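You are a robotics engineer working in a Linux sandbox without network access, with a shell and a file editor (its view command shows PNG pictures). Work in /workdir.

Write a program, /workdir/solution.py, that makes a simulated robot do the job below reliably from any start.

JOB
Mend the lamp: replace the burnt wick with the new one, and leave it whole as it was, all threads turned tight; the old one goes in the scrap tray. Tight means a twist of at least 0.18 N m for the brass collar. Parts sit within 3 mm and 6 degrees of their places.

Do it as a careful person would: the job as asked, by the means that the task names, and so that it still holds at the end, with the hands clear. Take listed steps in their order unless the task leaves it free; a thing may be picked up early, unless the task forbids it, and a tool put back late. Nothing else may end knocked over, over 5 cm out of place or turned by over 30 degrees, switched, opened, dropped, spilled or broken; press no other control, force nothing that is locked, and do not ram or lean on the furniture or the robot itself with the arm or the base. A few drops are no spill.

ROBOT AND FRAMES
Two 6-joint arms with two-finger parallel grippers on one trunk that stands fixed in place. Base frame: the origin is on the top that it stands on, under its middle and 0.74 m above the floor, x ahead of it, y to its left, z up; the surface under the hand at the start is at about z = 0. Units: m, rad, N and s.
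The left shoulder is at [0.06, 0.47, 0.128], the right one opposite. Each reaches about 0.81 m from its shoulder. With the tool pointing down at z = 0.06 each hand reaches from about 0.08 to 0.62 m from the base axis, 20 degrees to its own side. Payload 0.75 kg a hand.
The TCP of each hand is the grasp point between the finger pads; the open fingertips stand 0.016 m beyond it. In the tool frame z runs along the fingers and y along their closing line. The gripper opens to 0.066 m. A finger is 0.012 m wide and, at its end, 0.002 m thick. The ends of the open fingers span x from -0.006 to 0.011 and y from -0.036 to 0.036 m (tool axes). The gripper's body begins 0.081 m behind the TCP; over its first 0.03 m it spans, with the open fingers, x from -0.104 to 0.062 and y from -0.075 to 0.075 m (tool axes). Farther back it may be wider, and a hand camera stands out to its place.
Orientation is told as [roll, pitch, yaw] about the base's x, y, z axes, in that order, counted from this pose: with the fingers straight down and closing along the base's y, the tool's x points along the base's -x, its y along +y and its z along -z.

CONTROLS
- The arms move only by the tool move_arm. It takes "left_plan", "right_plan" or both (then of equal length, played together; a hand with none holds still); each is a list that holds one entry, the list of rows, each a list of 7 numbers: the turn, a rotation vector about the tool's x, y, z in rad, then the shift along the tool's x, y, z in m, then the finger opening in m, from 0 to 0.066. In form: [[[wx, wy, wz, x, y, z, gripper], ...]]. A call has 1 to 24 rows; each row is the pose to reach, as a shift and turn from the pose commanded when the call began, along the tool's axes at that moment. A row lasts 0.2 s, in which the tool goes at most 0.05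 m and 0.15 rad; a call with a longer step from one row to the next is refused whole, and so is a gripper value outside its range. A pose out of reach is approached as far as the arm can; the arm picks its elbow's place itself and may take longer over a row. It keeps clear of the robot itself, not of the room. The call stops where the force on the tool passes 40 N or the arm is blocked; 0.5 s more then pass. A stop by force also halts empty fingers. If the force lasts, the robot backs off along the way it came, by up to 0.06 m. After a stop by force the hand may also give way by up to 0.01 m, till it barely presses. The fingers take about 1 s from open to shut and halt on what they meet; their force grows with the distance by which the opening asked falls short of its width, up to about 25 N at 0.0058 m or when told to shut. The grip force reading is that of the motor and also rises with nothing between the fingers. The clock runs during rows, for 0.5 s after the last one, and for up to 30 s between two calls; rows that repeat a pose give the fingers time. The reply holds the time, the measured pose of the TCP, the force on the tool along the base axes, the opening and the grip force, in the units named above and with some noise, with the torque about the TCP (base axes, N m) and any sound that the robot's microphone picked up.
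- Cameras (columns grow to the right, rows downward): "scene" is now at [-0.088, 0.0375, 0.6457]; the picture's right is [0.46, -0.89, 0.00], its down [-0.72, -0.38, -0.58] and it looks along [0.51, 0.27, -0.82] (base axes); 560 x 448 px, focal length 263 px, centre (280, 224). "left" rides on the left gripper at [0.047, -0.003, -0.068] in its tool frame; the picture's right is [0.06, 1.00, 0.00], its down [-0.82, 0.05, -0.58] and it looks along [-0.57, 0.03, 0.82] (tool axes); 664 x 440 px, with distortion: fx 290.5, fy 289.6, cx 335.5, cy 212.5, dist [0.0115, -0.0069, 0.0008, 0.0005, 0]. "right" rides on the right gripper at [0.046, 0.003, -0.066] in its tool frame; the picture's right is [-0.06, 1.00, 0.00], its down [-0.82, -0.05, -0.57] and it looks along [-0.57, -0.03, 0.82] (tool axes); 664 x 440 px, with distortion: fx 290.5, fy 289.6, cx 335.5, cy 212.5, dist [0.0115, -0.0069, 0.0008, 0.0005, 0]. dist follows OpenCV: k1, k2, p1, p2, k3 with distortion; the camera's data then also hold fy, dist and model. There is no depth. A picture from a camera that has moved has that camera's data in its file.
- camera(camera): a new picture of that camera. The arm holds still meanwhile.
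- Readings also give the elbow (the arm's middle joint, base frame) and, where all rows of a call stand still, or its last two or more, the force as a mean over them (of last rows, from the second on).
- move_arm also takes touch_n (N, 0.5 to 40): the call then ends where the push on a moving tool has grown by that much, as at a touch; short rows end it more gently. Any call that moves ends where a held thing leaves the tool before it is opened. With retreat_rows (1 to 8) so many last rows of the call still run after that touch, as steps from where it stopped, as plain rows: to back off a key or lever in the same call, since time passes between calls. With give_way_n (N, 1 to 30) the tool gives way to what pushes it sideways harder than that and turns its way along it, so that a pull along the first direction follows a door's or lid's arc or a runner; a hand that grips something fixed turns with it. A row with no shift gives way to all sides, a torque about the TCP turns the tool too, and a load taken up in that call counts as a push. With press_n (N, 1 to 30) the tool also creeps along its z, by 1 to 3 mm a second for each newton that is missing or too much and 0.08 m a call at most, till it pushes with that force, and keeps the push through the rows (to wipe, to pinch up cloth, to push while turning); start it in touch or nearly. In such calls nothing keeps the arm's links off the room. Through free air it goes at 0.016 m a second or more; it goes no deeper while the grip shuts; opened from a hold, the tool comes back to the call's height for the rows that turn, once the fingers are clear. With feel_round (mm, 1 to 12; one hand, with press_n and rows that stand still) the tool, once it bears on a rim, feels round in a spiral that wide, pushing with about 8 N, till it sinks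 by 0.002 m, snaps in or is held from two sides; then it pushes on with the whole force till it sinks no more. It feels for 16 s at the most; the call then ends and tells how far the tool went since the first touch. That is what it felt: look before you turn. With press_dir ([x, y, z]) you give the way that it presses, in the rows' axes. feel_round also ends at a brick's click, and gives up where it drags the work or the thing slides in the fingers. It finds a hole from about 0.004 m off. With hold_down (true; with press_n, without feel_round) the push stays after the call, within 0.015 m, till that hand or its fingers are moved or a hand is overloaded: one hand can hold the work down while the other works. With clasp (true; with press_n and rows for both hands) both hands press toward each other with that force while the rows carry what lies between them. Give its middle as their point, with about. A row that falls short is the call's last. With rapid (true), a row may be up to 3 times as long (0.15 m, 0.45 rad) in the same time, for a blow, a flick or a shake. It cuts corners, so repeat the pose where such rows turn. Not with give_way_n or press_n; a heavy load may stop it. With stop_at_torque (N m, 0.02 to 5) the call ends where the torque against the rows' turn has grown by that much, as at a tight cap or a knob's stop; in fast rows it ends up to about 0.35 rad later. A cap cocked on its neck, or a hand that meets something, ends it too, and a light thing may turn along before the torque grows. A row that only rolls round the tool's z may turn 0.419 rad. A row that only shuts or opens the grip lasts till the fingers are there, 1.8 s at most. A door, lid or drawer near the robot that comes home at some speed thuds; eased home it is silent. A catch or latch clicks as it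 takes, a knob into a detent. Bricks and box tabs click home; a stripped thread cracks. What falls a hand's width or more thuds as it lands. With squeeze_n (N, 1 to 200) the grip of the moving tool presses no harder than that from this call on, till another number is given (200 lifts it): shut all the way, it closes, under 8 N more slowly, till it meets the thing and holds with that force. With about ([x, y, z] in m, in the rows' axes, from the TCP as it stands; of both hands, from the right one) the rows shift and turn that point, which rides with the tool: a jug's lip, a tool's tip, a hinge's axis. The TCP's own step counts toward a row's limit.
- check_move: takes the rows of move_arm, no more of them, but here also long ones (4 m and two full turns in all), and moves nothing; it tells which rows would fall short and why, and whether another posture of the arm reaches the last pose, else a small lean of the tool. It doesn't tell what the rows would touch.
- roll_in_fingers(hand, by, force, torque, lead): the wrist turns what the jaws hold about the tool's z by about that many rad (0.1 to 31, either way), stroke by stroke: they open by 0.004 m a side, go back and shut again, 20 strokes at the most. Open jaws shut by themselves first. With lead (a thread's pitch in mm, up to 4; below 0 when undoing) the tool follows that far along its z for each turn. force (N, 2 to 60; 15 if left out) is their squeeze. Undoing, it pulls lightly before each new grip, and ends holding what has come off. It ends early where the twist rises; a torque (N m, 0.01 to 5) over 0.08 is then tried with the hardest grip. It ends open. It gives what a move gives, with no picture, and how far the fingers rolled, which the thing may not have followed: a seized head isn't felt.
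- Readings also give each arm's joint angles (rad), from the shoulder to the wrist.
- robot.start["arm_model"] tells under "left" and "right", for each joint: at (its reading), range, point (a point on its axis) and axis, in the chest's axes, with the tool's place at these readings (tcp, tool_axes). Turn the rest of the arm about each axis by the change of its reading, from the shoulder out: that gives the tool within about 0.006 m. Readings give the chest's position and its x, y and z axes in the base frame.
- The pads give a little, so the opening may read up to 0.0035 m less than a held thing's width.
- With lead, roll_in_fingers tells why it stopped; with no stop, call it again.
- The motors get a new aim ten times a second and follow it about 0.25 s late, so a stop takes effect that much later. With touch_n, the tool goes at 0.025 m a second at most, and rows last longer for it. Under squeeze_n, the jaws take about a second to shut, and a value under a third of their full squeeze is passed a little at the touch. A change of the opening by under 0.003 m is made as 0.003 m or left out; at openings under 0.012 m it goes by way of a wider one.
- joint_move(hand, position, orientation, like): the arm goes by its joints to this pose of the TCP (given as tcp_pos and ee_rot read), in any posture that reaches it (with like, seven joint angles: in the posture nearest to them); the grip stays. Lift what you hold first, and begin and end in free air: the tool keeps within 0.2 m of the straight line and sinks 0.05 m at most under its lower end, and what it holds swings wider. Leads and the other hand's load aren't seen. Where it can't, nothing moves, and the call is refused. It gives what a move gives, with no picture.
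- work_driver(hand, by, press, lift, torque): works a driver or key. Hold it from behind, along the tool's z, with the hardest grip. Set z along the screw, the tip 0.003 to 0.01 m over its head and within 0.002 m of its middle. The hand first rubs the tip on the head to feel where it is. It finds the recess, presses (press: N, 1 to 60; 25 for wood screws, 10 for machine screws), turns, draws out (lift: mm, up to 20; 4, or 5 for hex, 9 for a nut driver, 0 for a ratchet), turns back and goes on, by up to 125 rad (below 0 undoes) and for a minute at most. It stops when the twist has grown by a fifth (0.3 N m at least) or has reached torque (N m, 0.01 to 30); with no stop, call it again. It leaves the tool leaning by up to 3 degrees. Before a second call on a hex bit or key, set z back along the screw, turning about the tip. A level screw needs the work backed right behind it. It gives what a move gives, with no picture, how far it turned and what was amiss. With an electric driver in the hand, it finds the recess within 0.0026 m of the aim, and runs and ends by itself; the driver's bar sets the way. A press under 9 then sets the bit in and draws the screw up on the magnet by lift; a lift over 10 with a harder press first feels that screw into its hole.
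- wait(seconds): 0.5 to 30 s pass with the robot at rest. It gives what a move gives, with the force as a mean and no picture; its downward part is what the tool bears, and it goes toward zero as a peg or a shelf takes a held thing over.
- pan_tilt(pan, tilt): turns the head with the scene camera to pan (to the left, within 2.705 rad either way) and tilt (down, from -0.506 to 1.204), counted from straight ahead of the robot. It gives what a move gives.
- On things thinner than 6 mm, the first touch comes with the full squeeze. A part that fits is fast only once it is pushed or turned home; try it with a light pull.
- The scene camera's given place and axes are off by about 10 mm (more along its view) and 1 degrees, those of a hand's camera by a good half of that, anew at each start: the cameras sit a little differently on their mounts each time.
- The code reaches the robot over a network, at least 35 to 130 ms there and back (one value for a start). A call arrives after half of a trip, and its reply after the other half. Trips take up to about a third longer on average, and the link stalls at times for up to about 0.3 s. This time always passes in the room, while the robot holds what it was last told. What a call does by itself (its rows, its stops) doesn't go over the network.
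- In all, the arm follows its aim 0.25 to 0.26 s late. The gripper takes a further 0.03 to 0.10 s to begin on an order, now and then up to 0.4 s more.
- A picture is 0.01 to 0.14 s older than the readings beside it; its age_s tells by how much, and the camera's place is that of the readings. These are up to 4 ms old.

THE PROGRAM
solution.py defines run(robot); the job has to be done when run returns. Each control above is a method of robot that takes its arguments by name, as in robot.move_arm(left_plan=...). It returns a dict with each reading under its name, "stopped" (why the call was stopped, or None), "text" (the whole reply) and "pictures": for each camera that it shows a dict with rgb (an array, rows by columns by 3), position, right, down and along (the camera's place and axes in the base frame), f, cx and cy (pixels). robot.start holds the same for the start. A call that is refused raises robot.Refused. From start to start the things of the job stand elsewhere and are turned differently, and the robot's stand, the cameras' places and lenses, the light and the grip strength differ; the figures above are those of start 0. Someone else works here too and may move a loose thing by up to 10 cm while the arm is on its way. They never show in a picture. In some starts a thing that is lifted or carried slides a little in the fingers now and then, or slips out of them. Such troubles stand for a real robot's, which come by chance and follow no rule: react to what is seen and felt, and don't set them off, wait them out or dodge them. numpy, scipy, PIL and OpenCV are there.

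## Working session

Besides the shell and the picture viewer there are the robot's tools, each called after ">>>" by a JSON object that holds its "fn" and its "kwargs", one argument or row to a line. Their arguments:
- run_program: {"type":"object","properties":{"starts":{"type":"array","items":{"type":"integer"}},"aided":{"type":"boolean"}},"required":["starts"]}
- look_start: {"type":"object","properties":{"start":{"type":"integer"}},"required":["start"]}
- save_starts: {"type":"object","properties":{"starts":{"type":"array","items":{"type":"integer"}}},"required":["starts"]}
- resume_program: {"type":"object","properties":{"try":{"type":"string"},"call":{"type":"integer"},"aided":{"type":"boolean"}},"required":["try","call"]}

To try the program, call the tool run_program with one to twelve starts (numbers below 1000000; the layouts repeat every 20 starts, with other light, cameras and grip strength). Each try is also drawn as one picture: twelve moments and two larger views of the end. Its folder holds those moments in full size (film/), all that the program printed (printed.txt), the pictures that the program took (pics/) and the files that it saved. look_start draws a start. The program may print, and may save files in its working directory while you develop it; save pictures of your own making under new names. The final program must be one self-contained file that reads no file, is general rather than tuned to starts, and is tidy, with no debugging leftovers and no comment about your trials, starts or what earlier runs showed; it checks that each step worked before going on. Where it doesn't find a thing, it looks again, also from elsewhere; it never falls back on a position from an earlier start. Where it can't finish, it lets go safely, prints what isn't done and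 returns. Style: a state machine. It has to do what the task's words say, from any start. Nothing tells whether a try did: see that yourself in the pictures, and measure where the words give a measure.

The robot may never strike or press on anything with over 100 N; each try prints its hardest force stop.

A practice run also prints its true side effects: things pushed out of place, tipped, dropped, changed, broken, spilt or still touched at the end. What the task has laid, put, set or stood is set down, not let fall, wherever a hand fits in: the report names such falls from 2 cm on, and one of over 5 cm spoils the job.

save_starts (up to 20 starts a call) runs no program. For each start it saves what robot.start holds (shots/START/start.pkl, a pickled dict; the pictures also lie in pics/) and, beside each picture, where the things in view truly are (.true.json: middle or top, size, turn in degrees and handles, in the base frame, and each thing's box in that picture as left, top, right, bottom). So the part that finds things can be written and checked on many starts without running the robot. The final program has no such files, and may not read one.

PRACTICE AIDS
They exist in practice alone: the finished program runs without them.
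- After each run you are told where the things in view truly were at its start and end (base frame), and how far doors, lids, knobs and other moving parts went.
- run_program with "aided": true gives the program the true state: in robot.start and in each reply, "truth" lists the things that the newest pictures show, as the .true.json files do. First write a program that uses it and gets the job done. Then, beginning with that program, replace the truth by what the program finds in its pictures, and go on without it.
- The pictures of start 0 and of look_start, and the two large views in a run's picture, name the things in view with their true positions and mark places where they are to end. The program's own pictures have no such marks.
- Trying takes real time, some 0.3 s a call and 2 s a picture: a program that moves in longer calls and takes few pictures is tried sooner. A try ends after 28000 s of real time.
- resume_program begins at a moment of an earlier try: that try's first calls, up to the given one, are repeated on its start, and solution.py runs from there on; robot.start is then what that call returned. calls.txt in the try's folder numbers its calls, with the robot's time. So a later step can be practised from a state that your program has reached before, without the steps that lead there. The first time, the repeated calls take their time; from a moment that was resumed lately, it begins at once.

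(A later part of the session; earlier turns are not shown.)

View /workdir/pics/z.png

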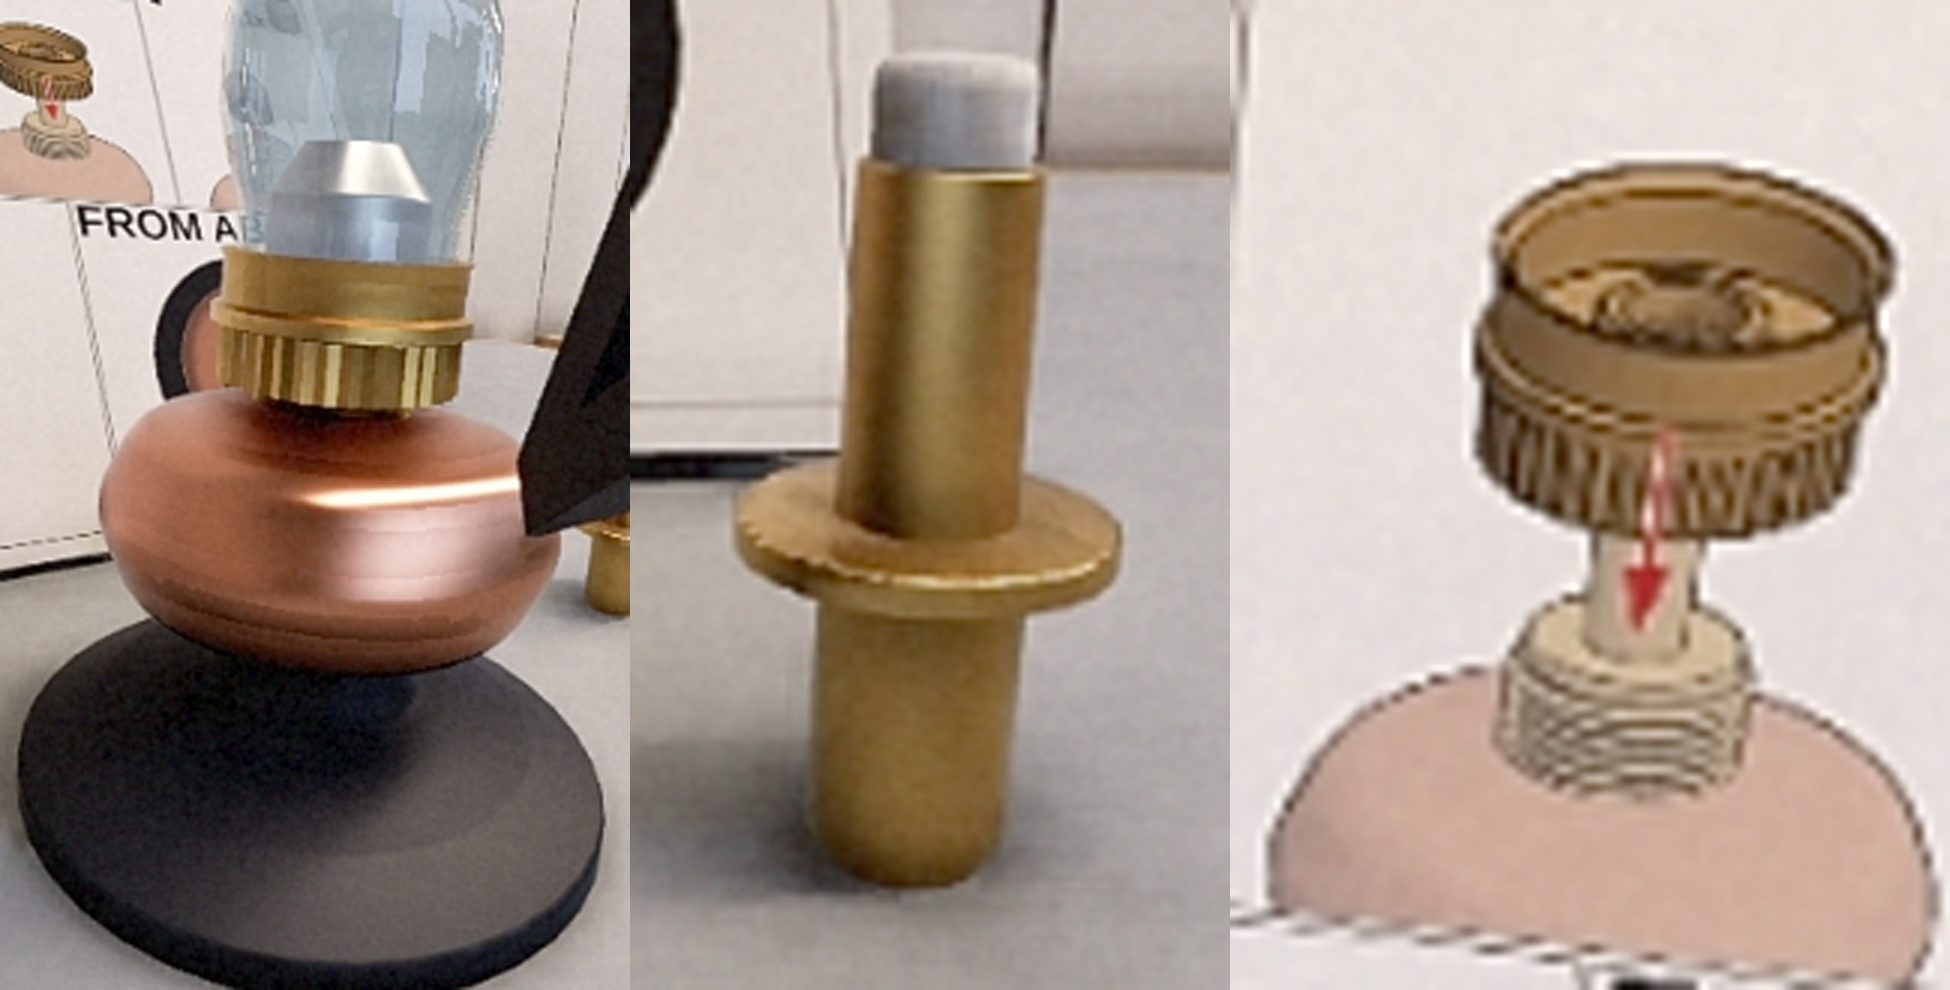

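```bash
cd /workdir; cat > dev/vt.py <<'EOF'
import numpy as np, cv2, json
from scipy.spatial.transform import Rotation as Rot
def load(path):
    j=json.load(open(path+'.json')); j['rgb']=cv2.imread(path+'.png')[:,:,::-1].copy(); return j
def camR(j): return np.array([j['right'],j['down'],j['along']]).T
def proj(j,P,R=None,t=None):
    R=camR(j) if R is None else R; t=np.array(j['position']) if t is None else t
    c=(P-t)@R; x=c[:,0]/c[:,2]; y=c[:,1]/c[:,2]
    k1,k2,p1,p2,k3=j.get('dist',[0]*5); r2=x*x+y*y; d=1+r2*(k1+r2*(k2+r2*k3))
    xd=x*d+2*p1*x*y+p2*(r2+2*x*x); yd=y*d+p1*(r2+2*y*y)+2*p2*x*y
    return np.c_[j['f']*xd+j['cx'], j.get('fy',j['f'])*yd+j['cy']]
def circ(c,r,z,n=90):
    a=np.linspace(0,2*np.pi,n); return np.c_[c[0]+r*np.cos(a),c[1]+r*np.sin(a),np.full(n,z)]
EOF
cat > dev/t1.py <<'EOF'
from vt import *
P='/workdir/runs/002_start0/pics/'
out=[]
for f in ['006_left','014_left','019_left','025_left','036_right','042_right']:
    j=load(P+f); im=j['rgb'][:,:,::-1].copy()
    L=(0.295,0.15);W=(0.294,0.007)
    for c,r,z in [(L,.066,0),(L,.028,.107),(L,.021,.242),(W,.016,.031),(W,.008,0),(W,.006,.068),((.235,-.12),.009,.034),((.235,-.18),.009,.034)]:
        cv2.polylines(im,[np.int32(proj(j,circ(c,r,z))*16)],False,(0,255,0),1,cv2.LINE_AA,4)
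    out.append(im)
cv2.imwrite('/workdir/pics/m.png',np.vstack([np.hstack(out[:3]),np.hstack(out[3:])]))
EOF
cd dev; python3 t1.py
```

```text
/workdir/dev/t1.py:8: RuntimeWarning: invalid value encountered in cast
  cv2.polylines(im,[np.int32(proj(j,circ(c,r,z))*16)],False,(0,255,0),1,cv2.LINE_AA,4)
```

View /workdir/pics/m.png

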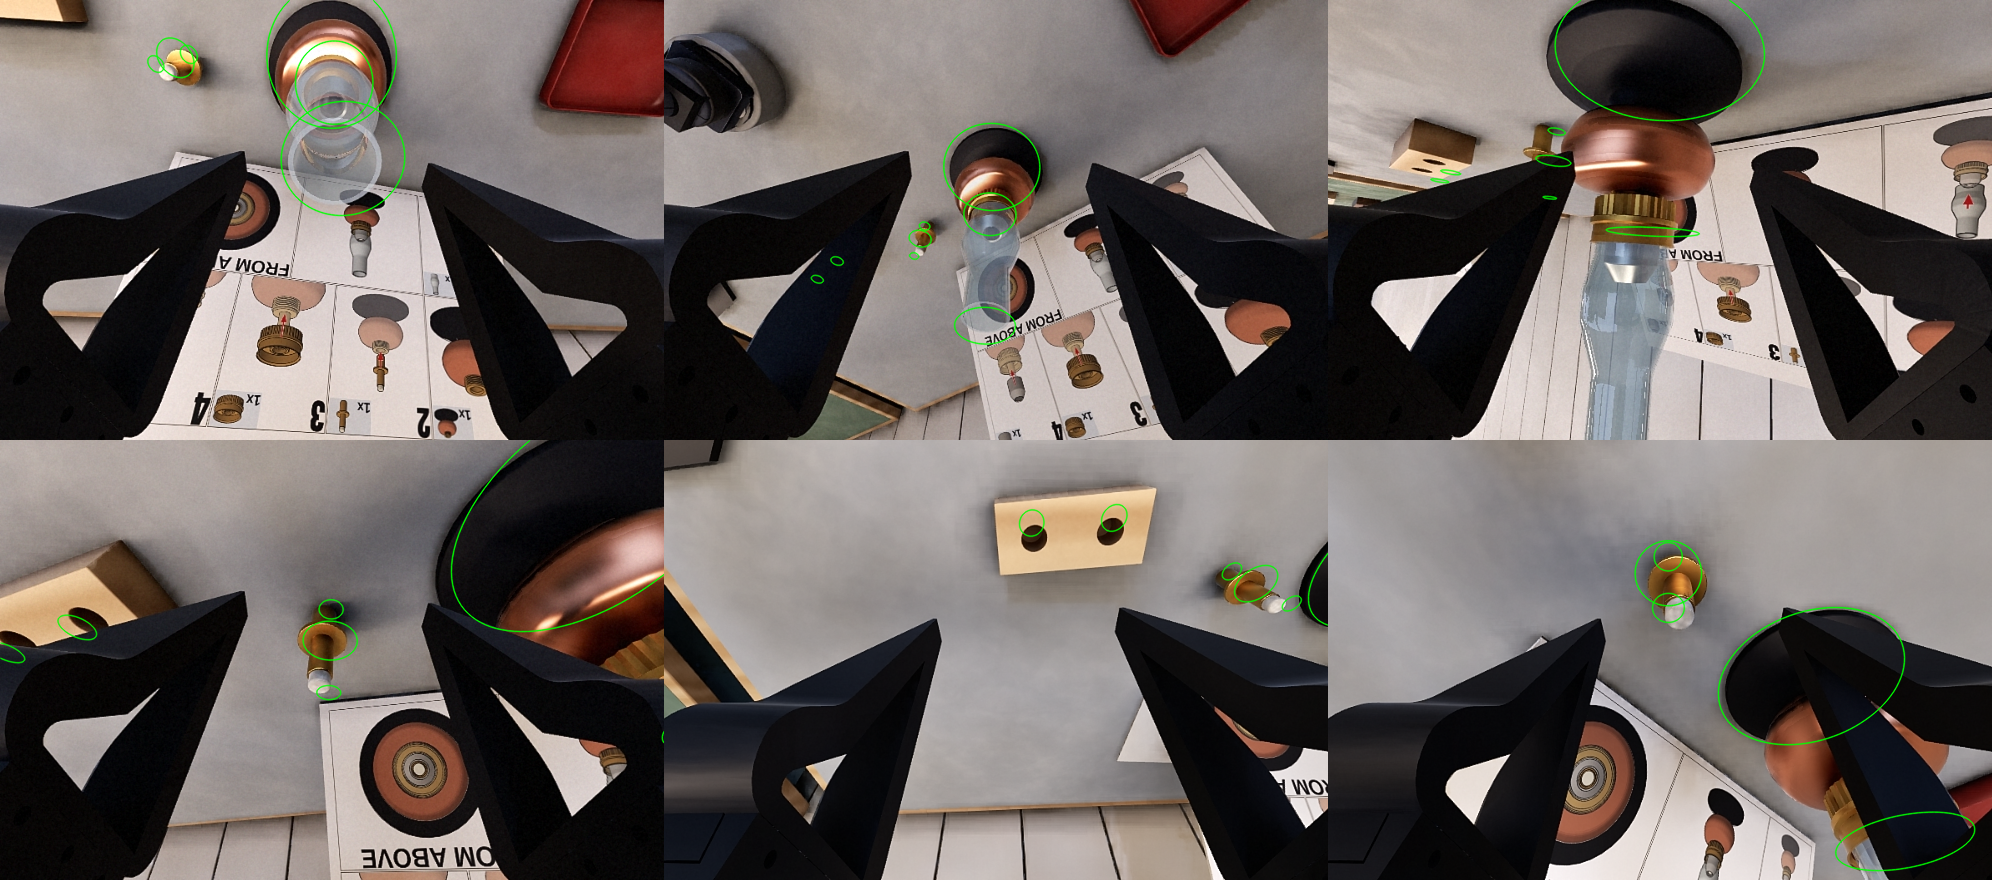

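```bash
cd /workdir; cat > dev/t2.py <<'EOF'
from vt import *
from scipy.optimize import least_squares
P='/workdir/runs/002_start0/pics/'
# zoomed crops with grid for manual reading
def crop(f,x0,y0,x1,y1,s):
    im=cv2.imread(P+f)[y0:y1,x0:x1]
    im=(255*(im/255.)**0.6).astype(np.uint8)
    im=cv2.resize(im,None,fx=s,fy=s,interpolation=cv2.INTER_CUBIC)
    for x in range((x0//20+1)*20,x1,20):
        X=int((x-x0+.5)*s); cv2.line(im,(X,0),(X,8),(0,255,0),1); cv2.putText(im,str(x),(X-12,20),0,0.4,(0,255,0),1)
    for y in range((y0//20+1)*20,y1,20):
        Y=int((y-y0+.5)*s); cv2.line(im,(0,Y),(8,Y),(0,255,0),1); cv2.putText(im,str(y),(10,Y+4),0,0.4,(0,255,0),1)
    return im
a=crop('006_left.png',260,0,410,220,4)
b=crop('008_left.png',200,130,450,350,4)
cv2.imwrite('/workdir/pics/z.png',np.hstack([a,b]))
EOF
cd dev; python3 t2.py
```

```text
(no output)
```

View /workdir/pics/z.png

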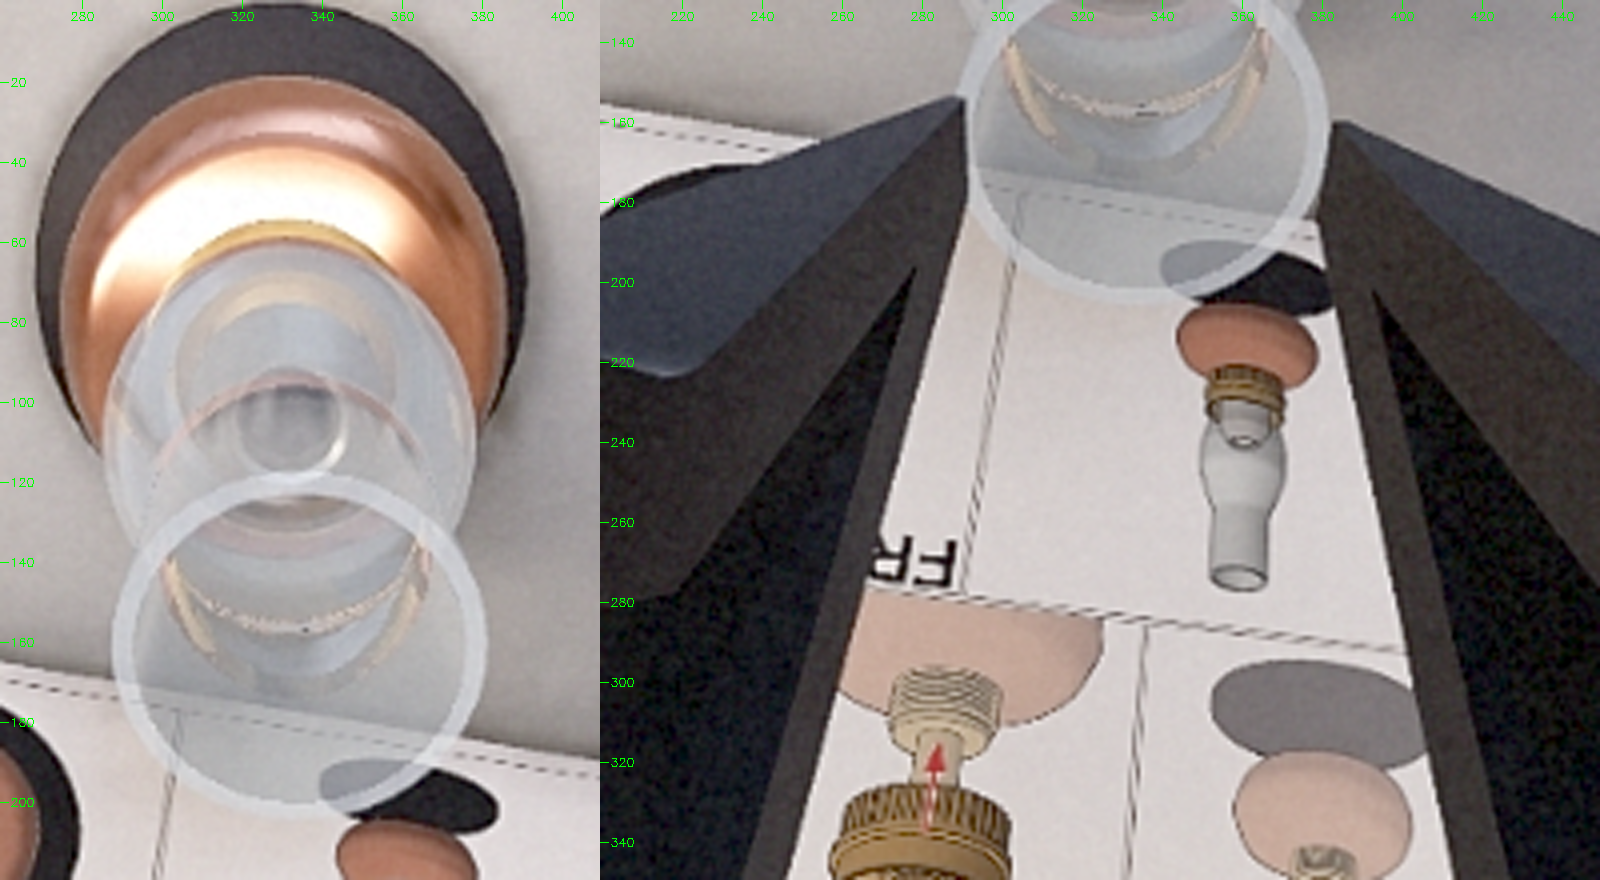

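```bash
cd /workdir; cat > dev/eng.py <<'EOF'
import numpy as np, cv2, json
from scipy.spatial.transform import Rotation

def unit(v):
    return v / (np.linalg.norm(v, axis=-1, keepdims=True) + 1e-12)
def turn(v): return Rotation.from_rotvec(v).as_matrix()
def turn_of(R): return Rotation.from_matrix(R).as_rotvec()

class Picture:
    def __init__(s, d):
        s.rgb = np.asarray(d['rgb'], np.uint8)
        s.h, s.w = s.rgb.shape[:2]
        s.f = np.array([d['f'], d.get('fy', d['f'])]); s.c = np.array([d['cx'], d['cy']])
        s.dist = np.array(d.get('dist', np.zeros(5)), float)
        u, _, v = np.linalg.svd(np.array([d['right'], d['down'], d['along']], float).T)
        s.R = u @ v; s.t = np.array(d['position'], float)
        lab = cv2.cvtColor(s.rgb.astype(np.float32) / 255, cv2.COLOR_RGB2Lab)
        s.lab = cv2.GaussianBlur(lab, (0, 0), 0.7)
        s.free = np.ones((s.h, s.w), bool)
    def pixels(s, P):
        z = np.maximum(P[..., 2], 1e-3)
        x, y = P[..., 0] / z, P[..., 1] / z
        k1, k2, p1, p2, k3 = s.dist
        r2 = np.minimum(x * x + y * y, 3.0); d = 1 + r2 * (k1 + r2 * (k2 + r2 * k3))
        return np.stack([x * d + 2 * p1 * x * y + p2 * (r2 + 2 * x * x), y * d + p1 * (r2 + 2 * y * y) + 2 * p2 * x * y], -1) * s.f + s.c
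    def rays(s, uv):
        K = np.array([[s.f[0], 0, s.c[0]], [0, s.f[1], s.c[1]], [0, 0, 1]])
        xy = cv2.undistortPoints(np.asarray(uv, float).reshape(-1, 1, 2), K, s.dist).reshape(-1, 2)
        return np.c_[xy, np.ones(len(xy))]
    def sample(s, uv, im=None):
        uv = uv.astype(np.float32)
        return cv2.remap(s.lab if im is None else im, uv[..., 0], uv[..., 1], cv2.INTER_LINEAR, borderMode=cv2.BORDER_REPLICATE)
    def usable(s, uv, m=3):
        ok = (uv[:, 0] > m) & (uv[:, 0] < s.w - 1 - m) & (uv[:, 1] > m) & (uv[:, 1] < s.h - 1 - m)
        i = np.clip(np.round(uv), 0, [s.w - 1, s.h - 1]).astype(int)
        return ok & s.free[i[:, 1], i[:, 0]]

class Solid:
    """profile rows: r, z (mm), flag. flag: 0 no outline, 1 outline, 2 crease too"""
    def __init__(s, rows, clear=False):
        a = np.array(rows, float); s.rows=a
        s.rz = a[:, :2] / 1000; s.flag = a[:, 2].astype(int); s.clear = clear
        d = np.roll(s.rz, -1, 0) - s.rz
        s.n = unit(np.c_[d[:, 1], -d[:, 0]])
        s.z0 = s.rz[:, 1].min(); s.z1 = s.rz[:, 1].max(); s.rmax = s.rz[:, 0].max()
        g = np.zeros((int((s.z1 - s.z0) * 4000) + 2, int(s.rmax * 4000) + 2), np.uint8)
        cv2.fillPoly(g, [np.int32(np.round((s.rz - [0, s.z0]) * 4000))], 1)
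        s.grid = cv2.erode(np.pad(g,((1,1),(0,1))), np.ones((3, 3), np.uint8))[1:-1,:-1].astype(bool)
    def outline(s, eye, step):
        """points, tangents, index (vertex, next vertex, fraction)"""
        rho, phi0, h = np.hypot(eye[0], eye[1]) + 1e-9, np.arctan2(eye[1], eye[0]), eye[2]
        out = []; m = len(s.rz)
        for i, (r, z) in enumerate(s.rz):
            j = (i + 1) % m
            if not s.flag[i]: continue
            k = max(12, int(2 * np.pi * r / step))
            a = (np.arange(k) + .5) * 2 * np.pi / k
            f1 = s.n[i - 1, 0] * (rho * np.cos(a) - r) + s.n[i - 1, 1] * (h - z) > 0
            f2 = s.n[i, 0] * (rho * np.cos(a) - r) + s.n[i, 1] * (h - z) > 0
            convex = s.n[i-1,0]*s.n[i,1]-s.n[i-1,1]*s.n[i,0] > 0
            a = a[((f1 != f2) & convex) | ((s.flag[i] == 2) & (f1 | f2))] + phi0
            out.append(np.c_[r * np.cos(a), r * np.sin(a), np.full(len(a), z), -np.sin(a), np.cos(a), 0 * a, i + 0 * a])
            nr, nz = s.n[i]
            if s.flag[j] and abs(nr) > 1e-3:
                c = (r + nz * (z - h) / nr) / rho
                if abs(c) < 1:
                    d = s.rz[j] - s.rz[i]; L = np.linalg.norm(d)
                    for a in (phi0 + np.arccos(c), phi0 - np.arccos(c)):
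                        T = np.array([d[0] * np.cos(a), d[0] * np.sin(a), d[1]]) / L
                        p0 = np.array([r * np.cos(a), r * np.sin(a), z])
                        k = int(round(L * np.linalg.norm(np.cross(T, unit(eye - p0))) / step))
                        u = (np.arange(k) + .5) / max(k, 1)
                        if nr>0: out.append(np.c_[p0 + np.outer(u * L, T), np.tile(T, (k, 1)), i + u])
        return np.vstack(out)
    def hides(s, P, eye):
        if s.clear or not len(P): return np.zeros(len(P), bool)
        d = unit(eye - P)
        t = np.r_[np.arange(0.0015, 0.02, 0.00075), np.arange(0.02, 0.2, 0.0015)]
        Q = P[:, None] + d[:, None] * t[None, :, None]
        r = (np.hypot(Q[..., 0], Q[..., 1]) * 4000 + .5).astype(int); z = np.floor((Q[..., 2] - s.z0) * 4000 + .5).astype(int)
        ok = (r < s.grid.shape[1]) & (z >= 0) & (z < s.grid.shape[0]) & (t[None] < np.linalg.norm(eye - P, axis=1)[:, None])
        return (ok & s.grid[np.where(ok, z, 0), np.where(ok, r, 0)]).any(1)

def find_edges(pic, uv, nrm, reach, sigma):
    t = np.arange(-reach - 1, reach + 1.01, 0.5)
    tan = np.c_[-nrm[:, 1], nrm[:, 0]]
    base = uv[:, None] + nrm[:, None] * t[None, :, None]
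    v = sum(pic.sample(base + k * tan[:, None]) for k in (-1.2, 0, 1.2)) / 3
    g = np.linalg.norm(v[:, 2:] - v[:, :-2], axis=2); t = t[1:-1]
    peak = (g[:, 1:-1] >= g[:, :-2]) & (g[:, 1:-1] > g[:, 2:])
    sc = np.where(peak, np.sqrt(g[:, 1:-1]) * np.exp(-0.5 * (t[1:-1] / sigma) ** 2), 0)
    i = sc.argmax(1) + 1; n = np.arange(len(uv))
    a, b, c = g[n, i - 1], g[n, i], g[n, i + 1]
    off = t[i] + 0.25 * (a - c) / np.minimum(a - 2 * b + c, -1e-6)
    found = sc.max(1) > 0
    return np.where(found, off, 0), np.where(found, b, 0)

def load(path):
    j=json.load(open(path+'.json')); j['rgb']=cv2.imread(path+'.png')[:,:,::-1].copy(); return Picture(j)
EOF
cat > dev/shapes.py <<'EOF'
import numpy as np
def arc(r0,z0,a,b,t0,t1,n,f=1):
    return [(r0+a*np.cos(t),z0+b*np.sin(t),f) for t in np.radians(np.linspace(t0,t1,n))]
BASE=[(0,0,0),(66,0,2),(66,6,2),(40,12,0),(14,22,0),(14,32,0)]+arc(26,60,26,24,-75,75,11)+[(18,86,0),(18,100,0),(9,100,0),(9,70,0),(0,70,0)]
COLLAR=[(19,0,0),(26,0,1),(26,12,1),(28,13,1),(28,16,1),(26.5,17,1),(26.5,26,1),(28,28,2),(25,28,0),(25,16,0),(10,16,0),(10,12,0),(19,12,0)]
CHIMNEY=[(22,0,0),(24,0,0),(24,14,1),(29,40,1),(28,55,1),(19,85,1),(18,135,2),(16,135,2),(17,85,0),(27,45,0),(22,14,0)]
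WICK=[(0,0,0),(8,0,1),(8,28,1),(16,28,1),(16,31,2),(7,31,1),(7,61,2),(6,61,1),(6,67,1),(5,68,1),(0,68,0)]
EOF
cat > dev/t3.py <<'EOF'
from eng import *
from shapes import *
import sys
def contour(pic, items, R, t, px=3.0):
    """items: (Solid, origin) upright in world. R,t camera pose in world"""
    out=[]
    for k,(S,o) in enumerate(items):
        eye=t-o
        d=np.linalg.norm(eye-[0,0,(S.z0+S.z1)/2])
        c=S.outline(eye,px*d/pic.f[0]); c[:,:3]+=o
        hid=np.zeros(len(c),bool)
        for S2,o2 in items: hid|=S2.hides(c[:,:3]-o2,t-o2)
        out.append(np.c_[c,np.full(len(c),k)][~hid])
    c=np.vstack(out)
    P=(c[:,:3]-t)@R; uv=pic.pixels(P)
    ok=pic.usable(uv)&(P[:,2]>0.02)
    return c[ok]
def finger_mask(pic):
    L=pic.lab[...,0]
    m=(L<22).astype(np.uint8); m=cv2.morphologyEx(m,cv2.MORPH_OPEN,np.ones((5,5),np.uint8))
    n,l=cv2.connectedComponents(m)
    keep=set(l[-3,:].tolist())-{0}
    m=np.isin(l,list(keep)); m[:145]=False
    pic.free=~cv2.dilate(m.astype(np.uint8),np.ones((7,7),np.uint8)).astype(bool)
def draw(pic,c,R,t,s=2):
    im=cv2.resize((255*(pic.rgb[:,:,::-1]/255.)**0.7).astype(np.uint8),None,fx=s,fy=s,interpolation=cv2.INTER_CUBIC)
    for u in pic.pixels((c[:,:3]-t)@R): cv2.circle(im,tuple(np.int32(((u+.5)*s-.5)*16)),12,(0,255,0),-1,cv2.LINE_AA,4)
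    return im
def fit(pic,items,R,t,sched=(14,10,8,6,4,3,2,2,1.5,1.5)):
    R0,t0=R.copy(),t.copy()
    for sg in sched:
        c=contour(pic,items,R,t)
        P=(c[:,:3]-t)@R; uv=pic.pixels(P); tn=unit(pic.pixels(P+1e-4*c[:,3:6]@R)-uv); n=np.c_[tn[:,1],-tn[:,0]]
        off,g=find_edges(pic,uv,n,2*sg,sg)
        gn=np.c_[n*pic.f/P[:,2:],-(n*pic.f*P[:,:2]).sum(1)/P[:,2]**2]
        J=np.c_[np.cross(P,gn),gn]; x=np.zeros(6)
        for it in range(8):
            r=off-J@x; w=np.minimum(g/5,1)/(1+(r/(0.35*sg))**2)
            pr=np.r_[[1/0.05**2]*3,[1/0.01**2]*3]*sg**2
            x=np.linalg.solve(J.T@(J*w[:,None])+np.diag(pr),J.T@(w*off))
        # P' = P + w x P + v
        dR=turn(x[:3]); R=R@dR.T; t=t-R@x[3:]
    return R,t,c,off,g
def world(L,W):
    return [(Solid(BASE),np.r_[L,0]),(Solid(COLLAR),np.r_[L,.091]),(Solid(CHIMNEY,True),np.r_[L,.107]),(Solid(WICK),np.r_[W,0])]
if __name__=='__main__':
    P='/workdir/runs/002_start0/pics/'
    items=world((0.295,0.15),(0.294,0.007)); out=[]
    for f in ['004_left','006_left','014_left','017_left','019_left','040_right']:
        pic=load(P+f); finger_mask(pic)
        R,t,c,off,g=fit(pic,items,pic.R,pic.t)
        print(f,np.round((t-pic.t)*1000,1),np.round(np.degrees(turn_of(R@pic.R.T)),2),len(c),np.median(abs(off)))
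        im=draw(pic,c,R,t); x0=250 if f[4]=='l' else 650
        out.append(im[:,x0:x0+650])
    cv2.imwrite('/workdir/pics/m.png',np.vstack([np.hstack([o[:600] for o in out[:3]]),np.hstack(out[3:])]))
EOF
cd dev; time python3 t3.py
```

```text
004_left [-14.4  11.1   3.1] [-0.56 -3.12 -6.75] 432 0.7272522673010826
006_left [-8.4  6.7  9.1] [-0.39 -1.8  -4.39] 532 0.6890294477343559
014_left [-5.6  6.1 14.4] [-0.82  1.13  0.81] 471 0.5385091677308083
017_left [-9.8  7.6 10.4] [-0.55  1.29  1.94] 586 0.47805025056004524
019_left [ 0.9 22.5  0.5] [ 0.12 -2.77 -3.52] 631 0.9053713232278824
040_right [-9.3  4.2  4.1] [-3.22 -3.31 -0.64] 244 0.801371768116951
real	0m1.739s
user	0m1.769s
sys	0m0.111s
```

View /workdir/pics/m.png

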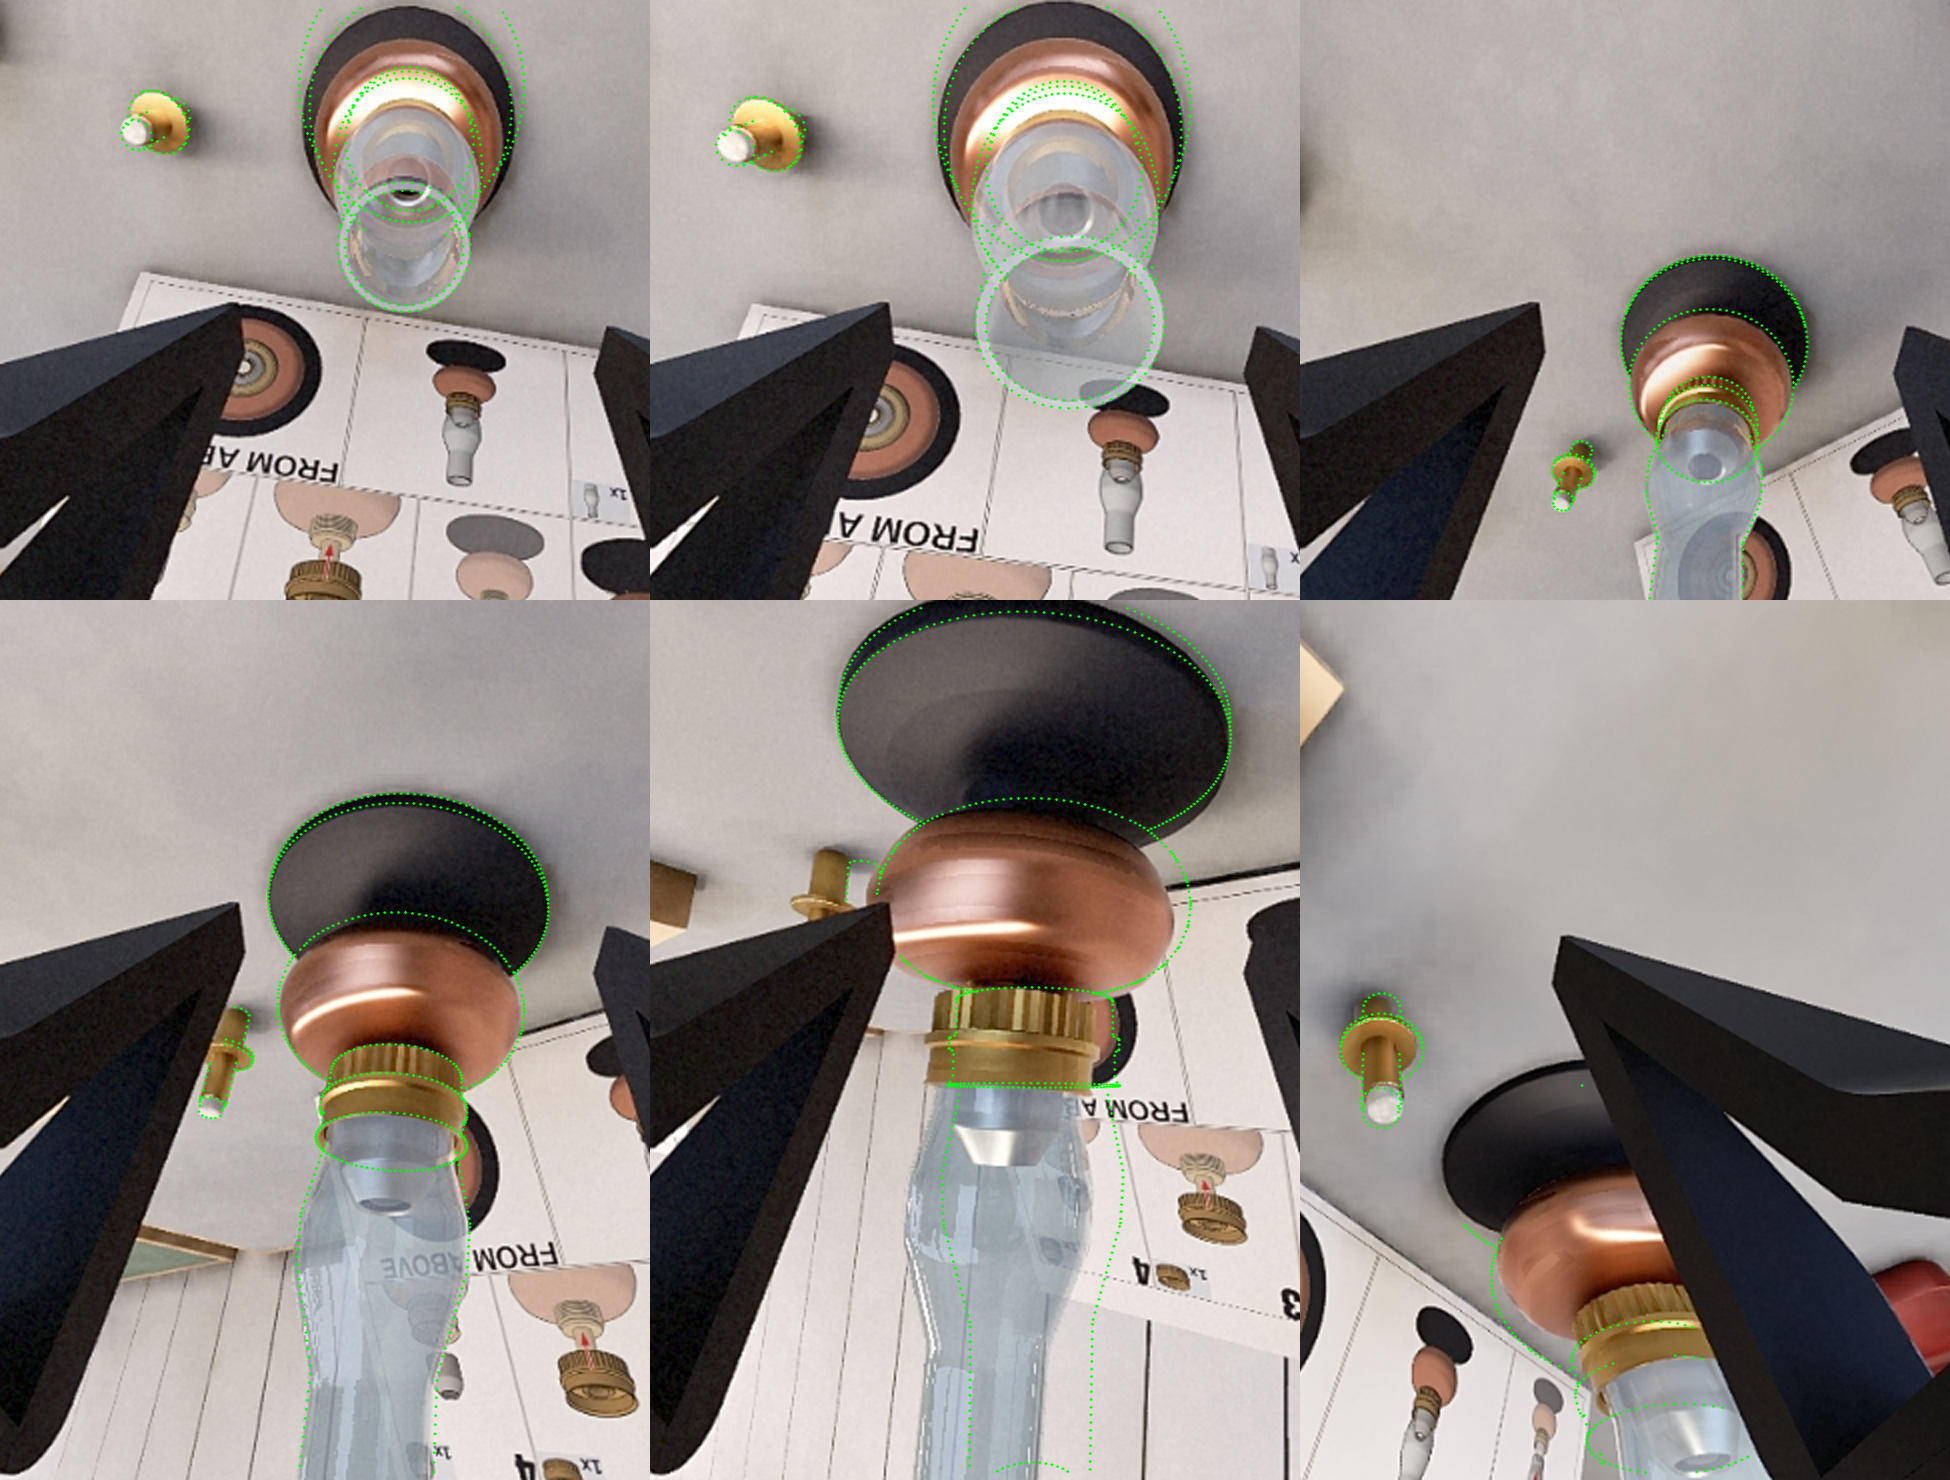

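```bash
cd /workdir; cat > dev/t4.py <<'EOF'
from t3 import *
P='/workdir/runs/002_start0/pics/'
import shapes
BASE[:]=[(0,0,0),(66,0,2),(66,6,2),(40,12,0),(14,22,0),(14,32,0)]+arc(26,64,25,20,-75,75,11)+[(18,86,0),(18,100,0),(9,100,0),(9,70,0),(0,70,0)]
items=world((0.295,0.15),(0.294,0.007)); out=[]
def ortho(pic,R,t,o,r1,z0,z1,s):
    d=unit(np.r_[(o-t)[:2],0]); e=np.cross([0,0,1],d)
    r,z=np.meshgrid(np.arange(-r1,r1,1/s),np.arange(z1,z0,-1/s))
    W=o+r[...,None]*e/1000+z[...,None]*np.array([0,0,1e-3])
    uv=pic.pixels((W-t)@R).astype(np.float32)
    im=cv2.remap((255*(pic.rgb[:,:,::-1]/255.)**0.7).astype(np.uint8),uv[...,0],uv[...,1],cv2.INTER_CUBIC)
    for zz in range(int(z0//10+1)*10,z1,10):
        Y=int((z1-zz)*s); 
        for rr in range(-60,61,10): cv2.circle(im,(int((rr+r1)*s),Y),1,(0,255,0),-1)
        cv2.putText(im,str(zz),(0,Y+4),0,0.4,(0,255,0),1)
    return im
for f in ['019_left','027_left']:
    pic=load(P+f); finger_mask(pic); pic.free[:150]=True
    R,t,c,off,g=fit(pic,items,turn(np.radians([-.55,1.29,1.94]))@pic.R,pic.t+np.array([-9.8,7.6,10.4])/1000,(6,4,3,3,2,2,1.5))
    print(f,t,np.round((t-pic.t)*1000,1),np.round(np.degrees(turn_of(R@pic.R.T)),2),len(c),np.median(abs(off)))
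    if f[2]=='9': out.append(ortho(pic,R,t,np.array([.295,.15,0]),70,-10,240,5))
    else: out.append(ortho(pic,R,t,np.array([.294,.007,0]),22,-9,75,15)[:1250])
cv2.imwrite('/workdir/pics/m.png',np.hstack(out))
EOF
cd dev; python3 t4.py
```

```text
019_left [0.16437687 0.29101362 0.12449389] [-6.7 14.3  0.9] [-0.19 -1.99  0.32] 646 0.8421749994158745
027_left [0.16806311 0.05901153 0.07568154] [-7.8  5.5  4.8] [-0.27  0.4   3.17] 329 0.6074969694018364
```

View /workdir/pics/m.png

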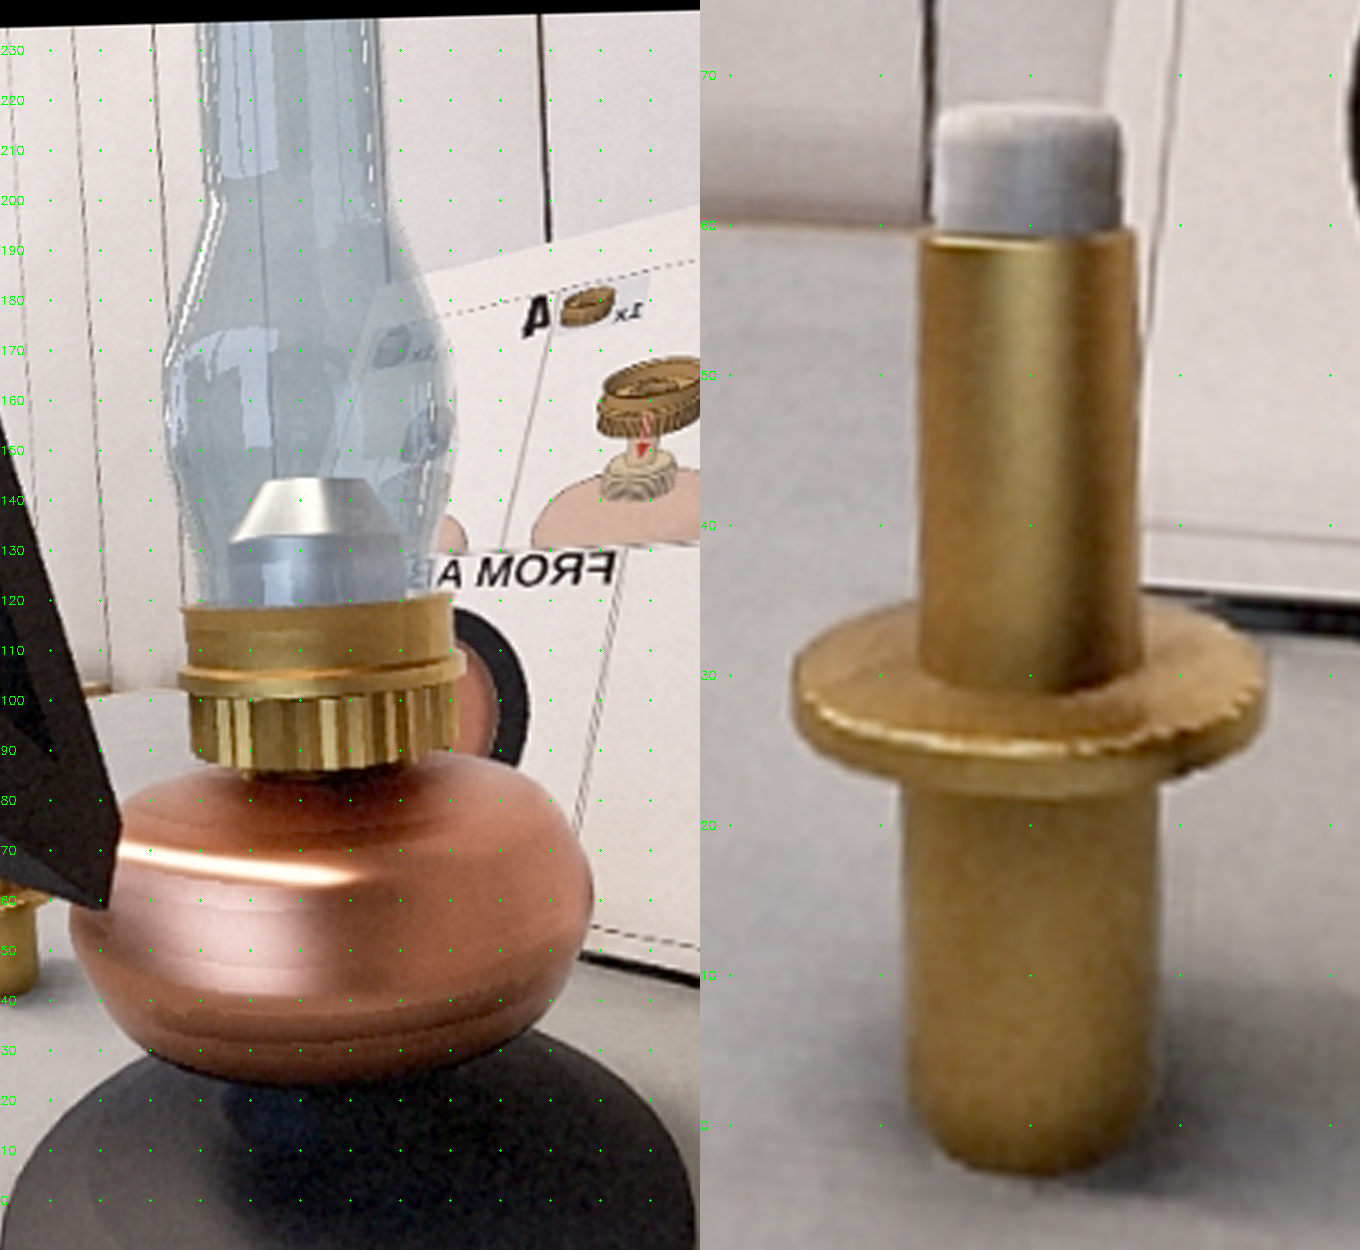

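```bash
cd /workdir; cat > dev/t5.py <<'EOF'
from eng import *
P='/workdir/runs/002_start0/pics/'
out=[]
for f in ['006_left','008_left']:
    im=cv2.imread(P+f+'.png')[130:]
    im=(255*(np.clip(im/120.,0,1))**0.7).astype(np.uint8); s=3
    im=cv2.resize(im,None,fx=s,fy=s,interpolation=cv2.INTER_CUBIC)
    for x in range(0,664,20):
        for y in range(140,440,20):
            cv2.circle(im,(int((x+.5)*s),int((y-130+.5)*s)),1,(0,0,255),-1)
        if x%40==0: cv2.putText(im,str(x),(int(x*s)-10,14),0,0.45,(0,0,255),1)
    for y in range(140,440,20): cv2.putText(im,str(y),(0,int((y-130)*s)+5),0,0.45,(0,0,255),1)
    out.append(im)
cv2.imwrite('/workdir/pics/m.png',np.vstack(out))
EOF
cd dev; python3 t5.py
```

```text
(no output)
```

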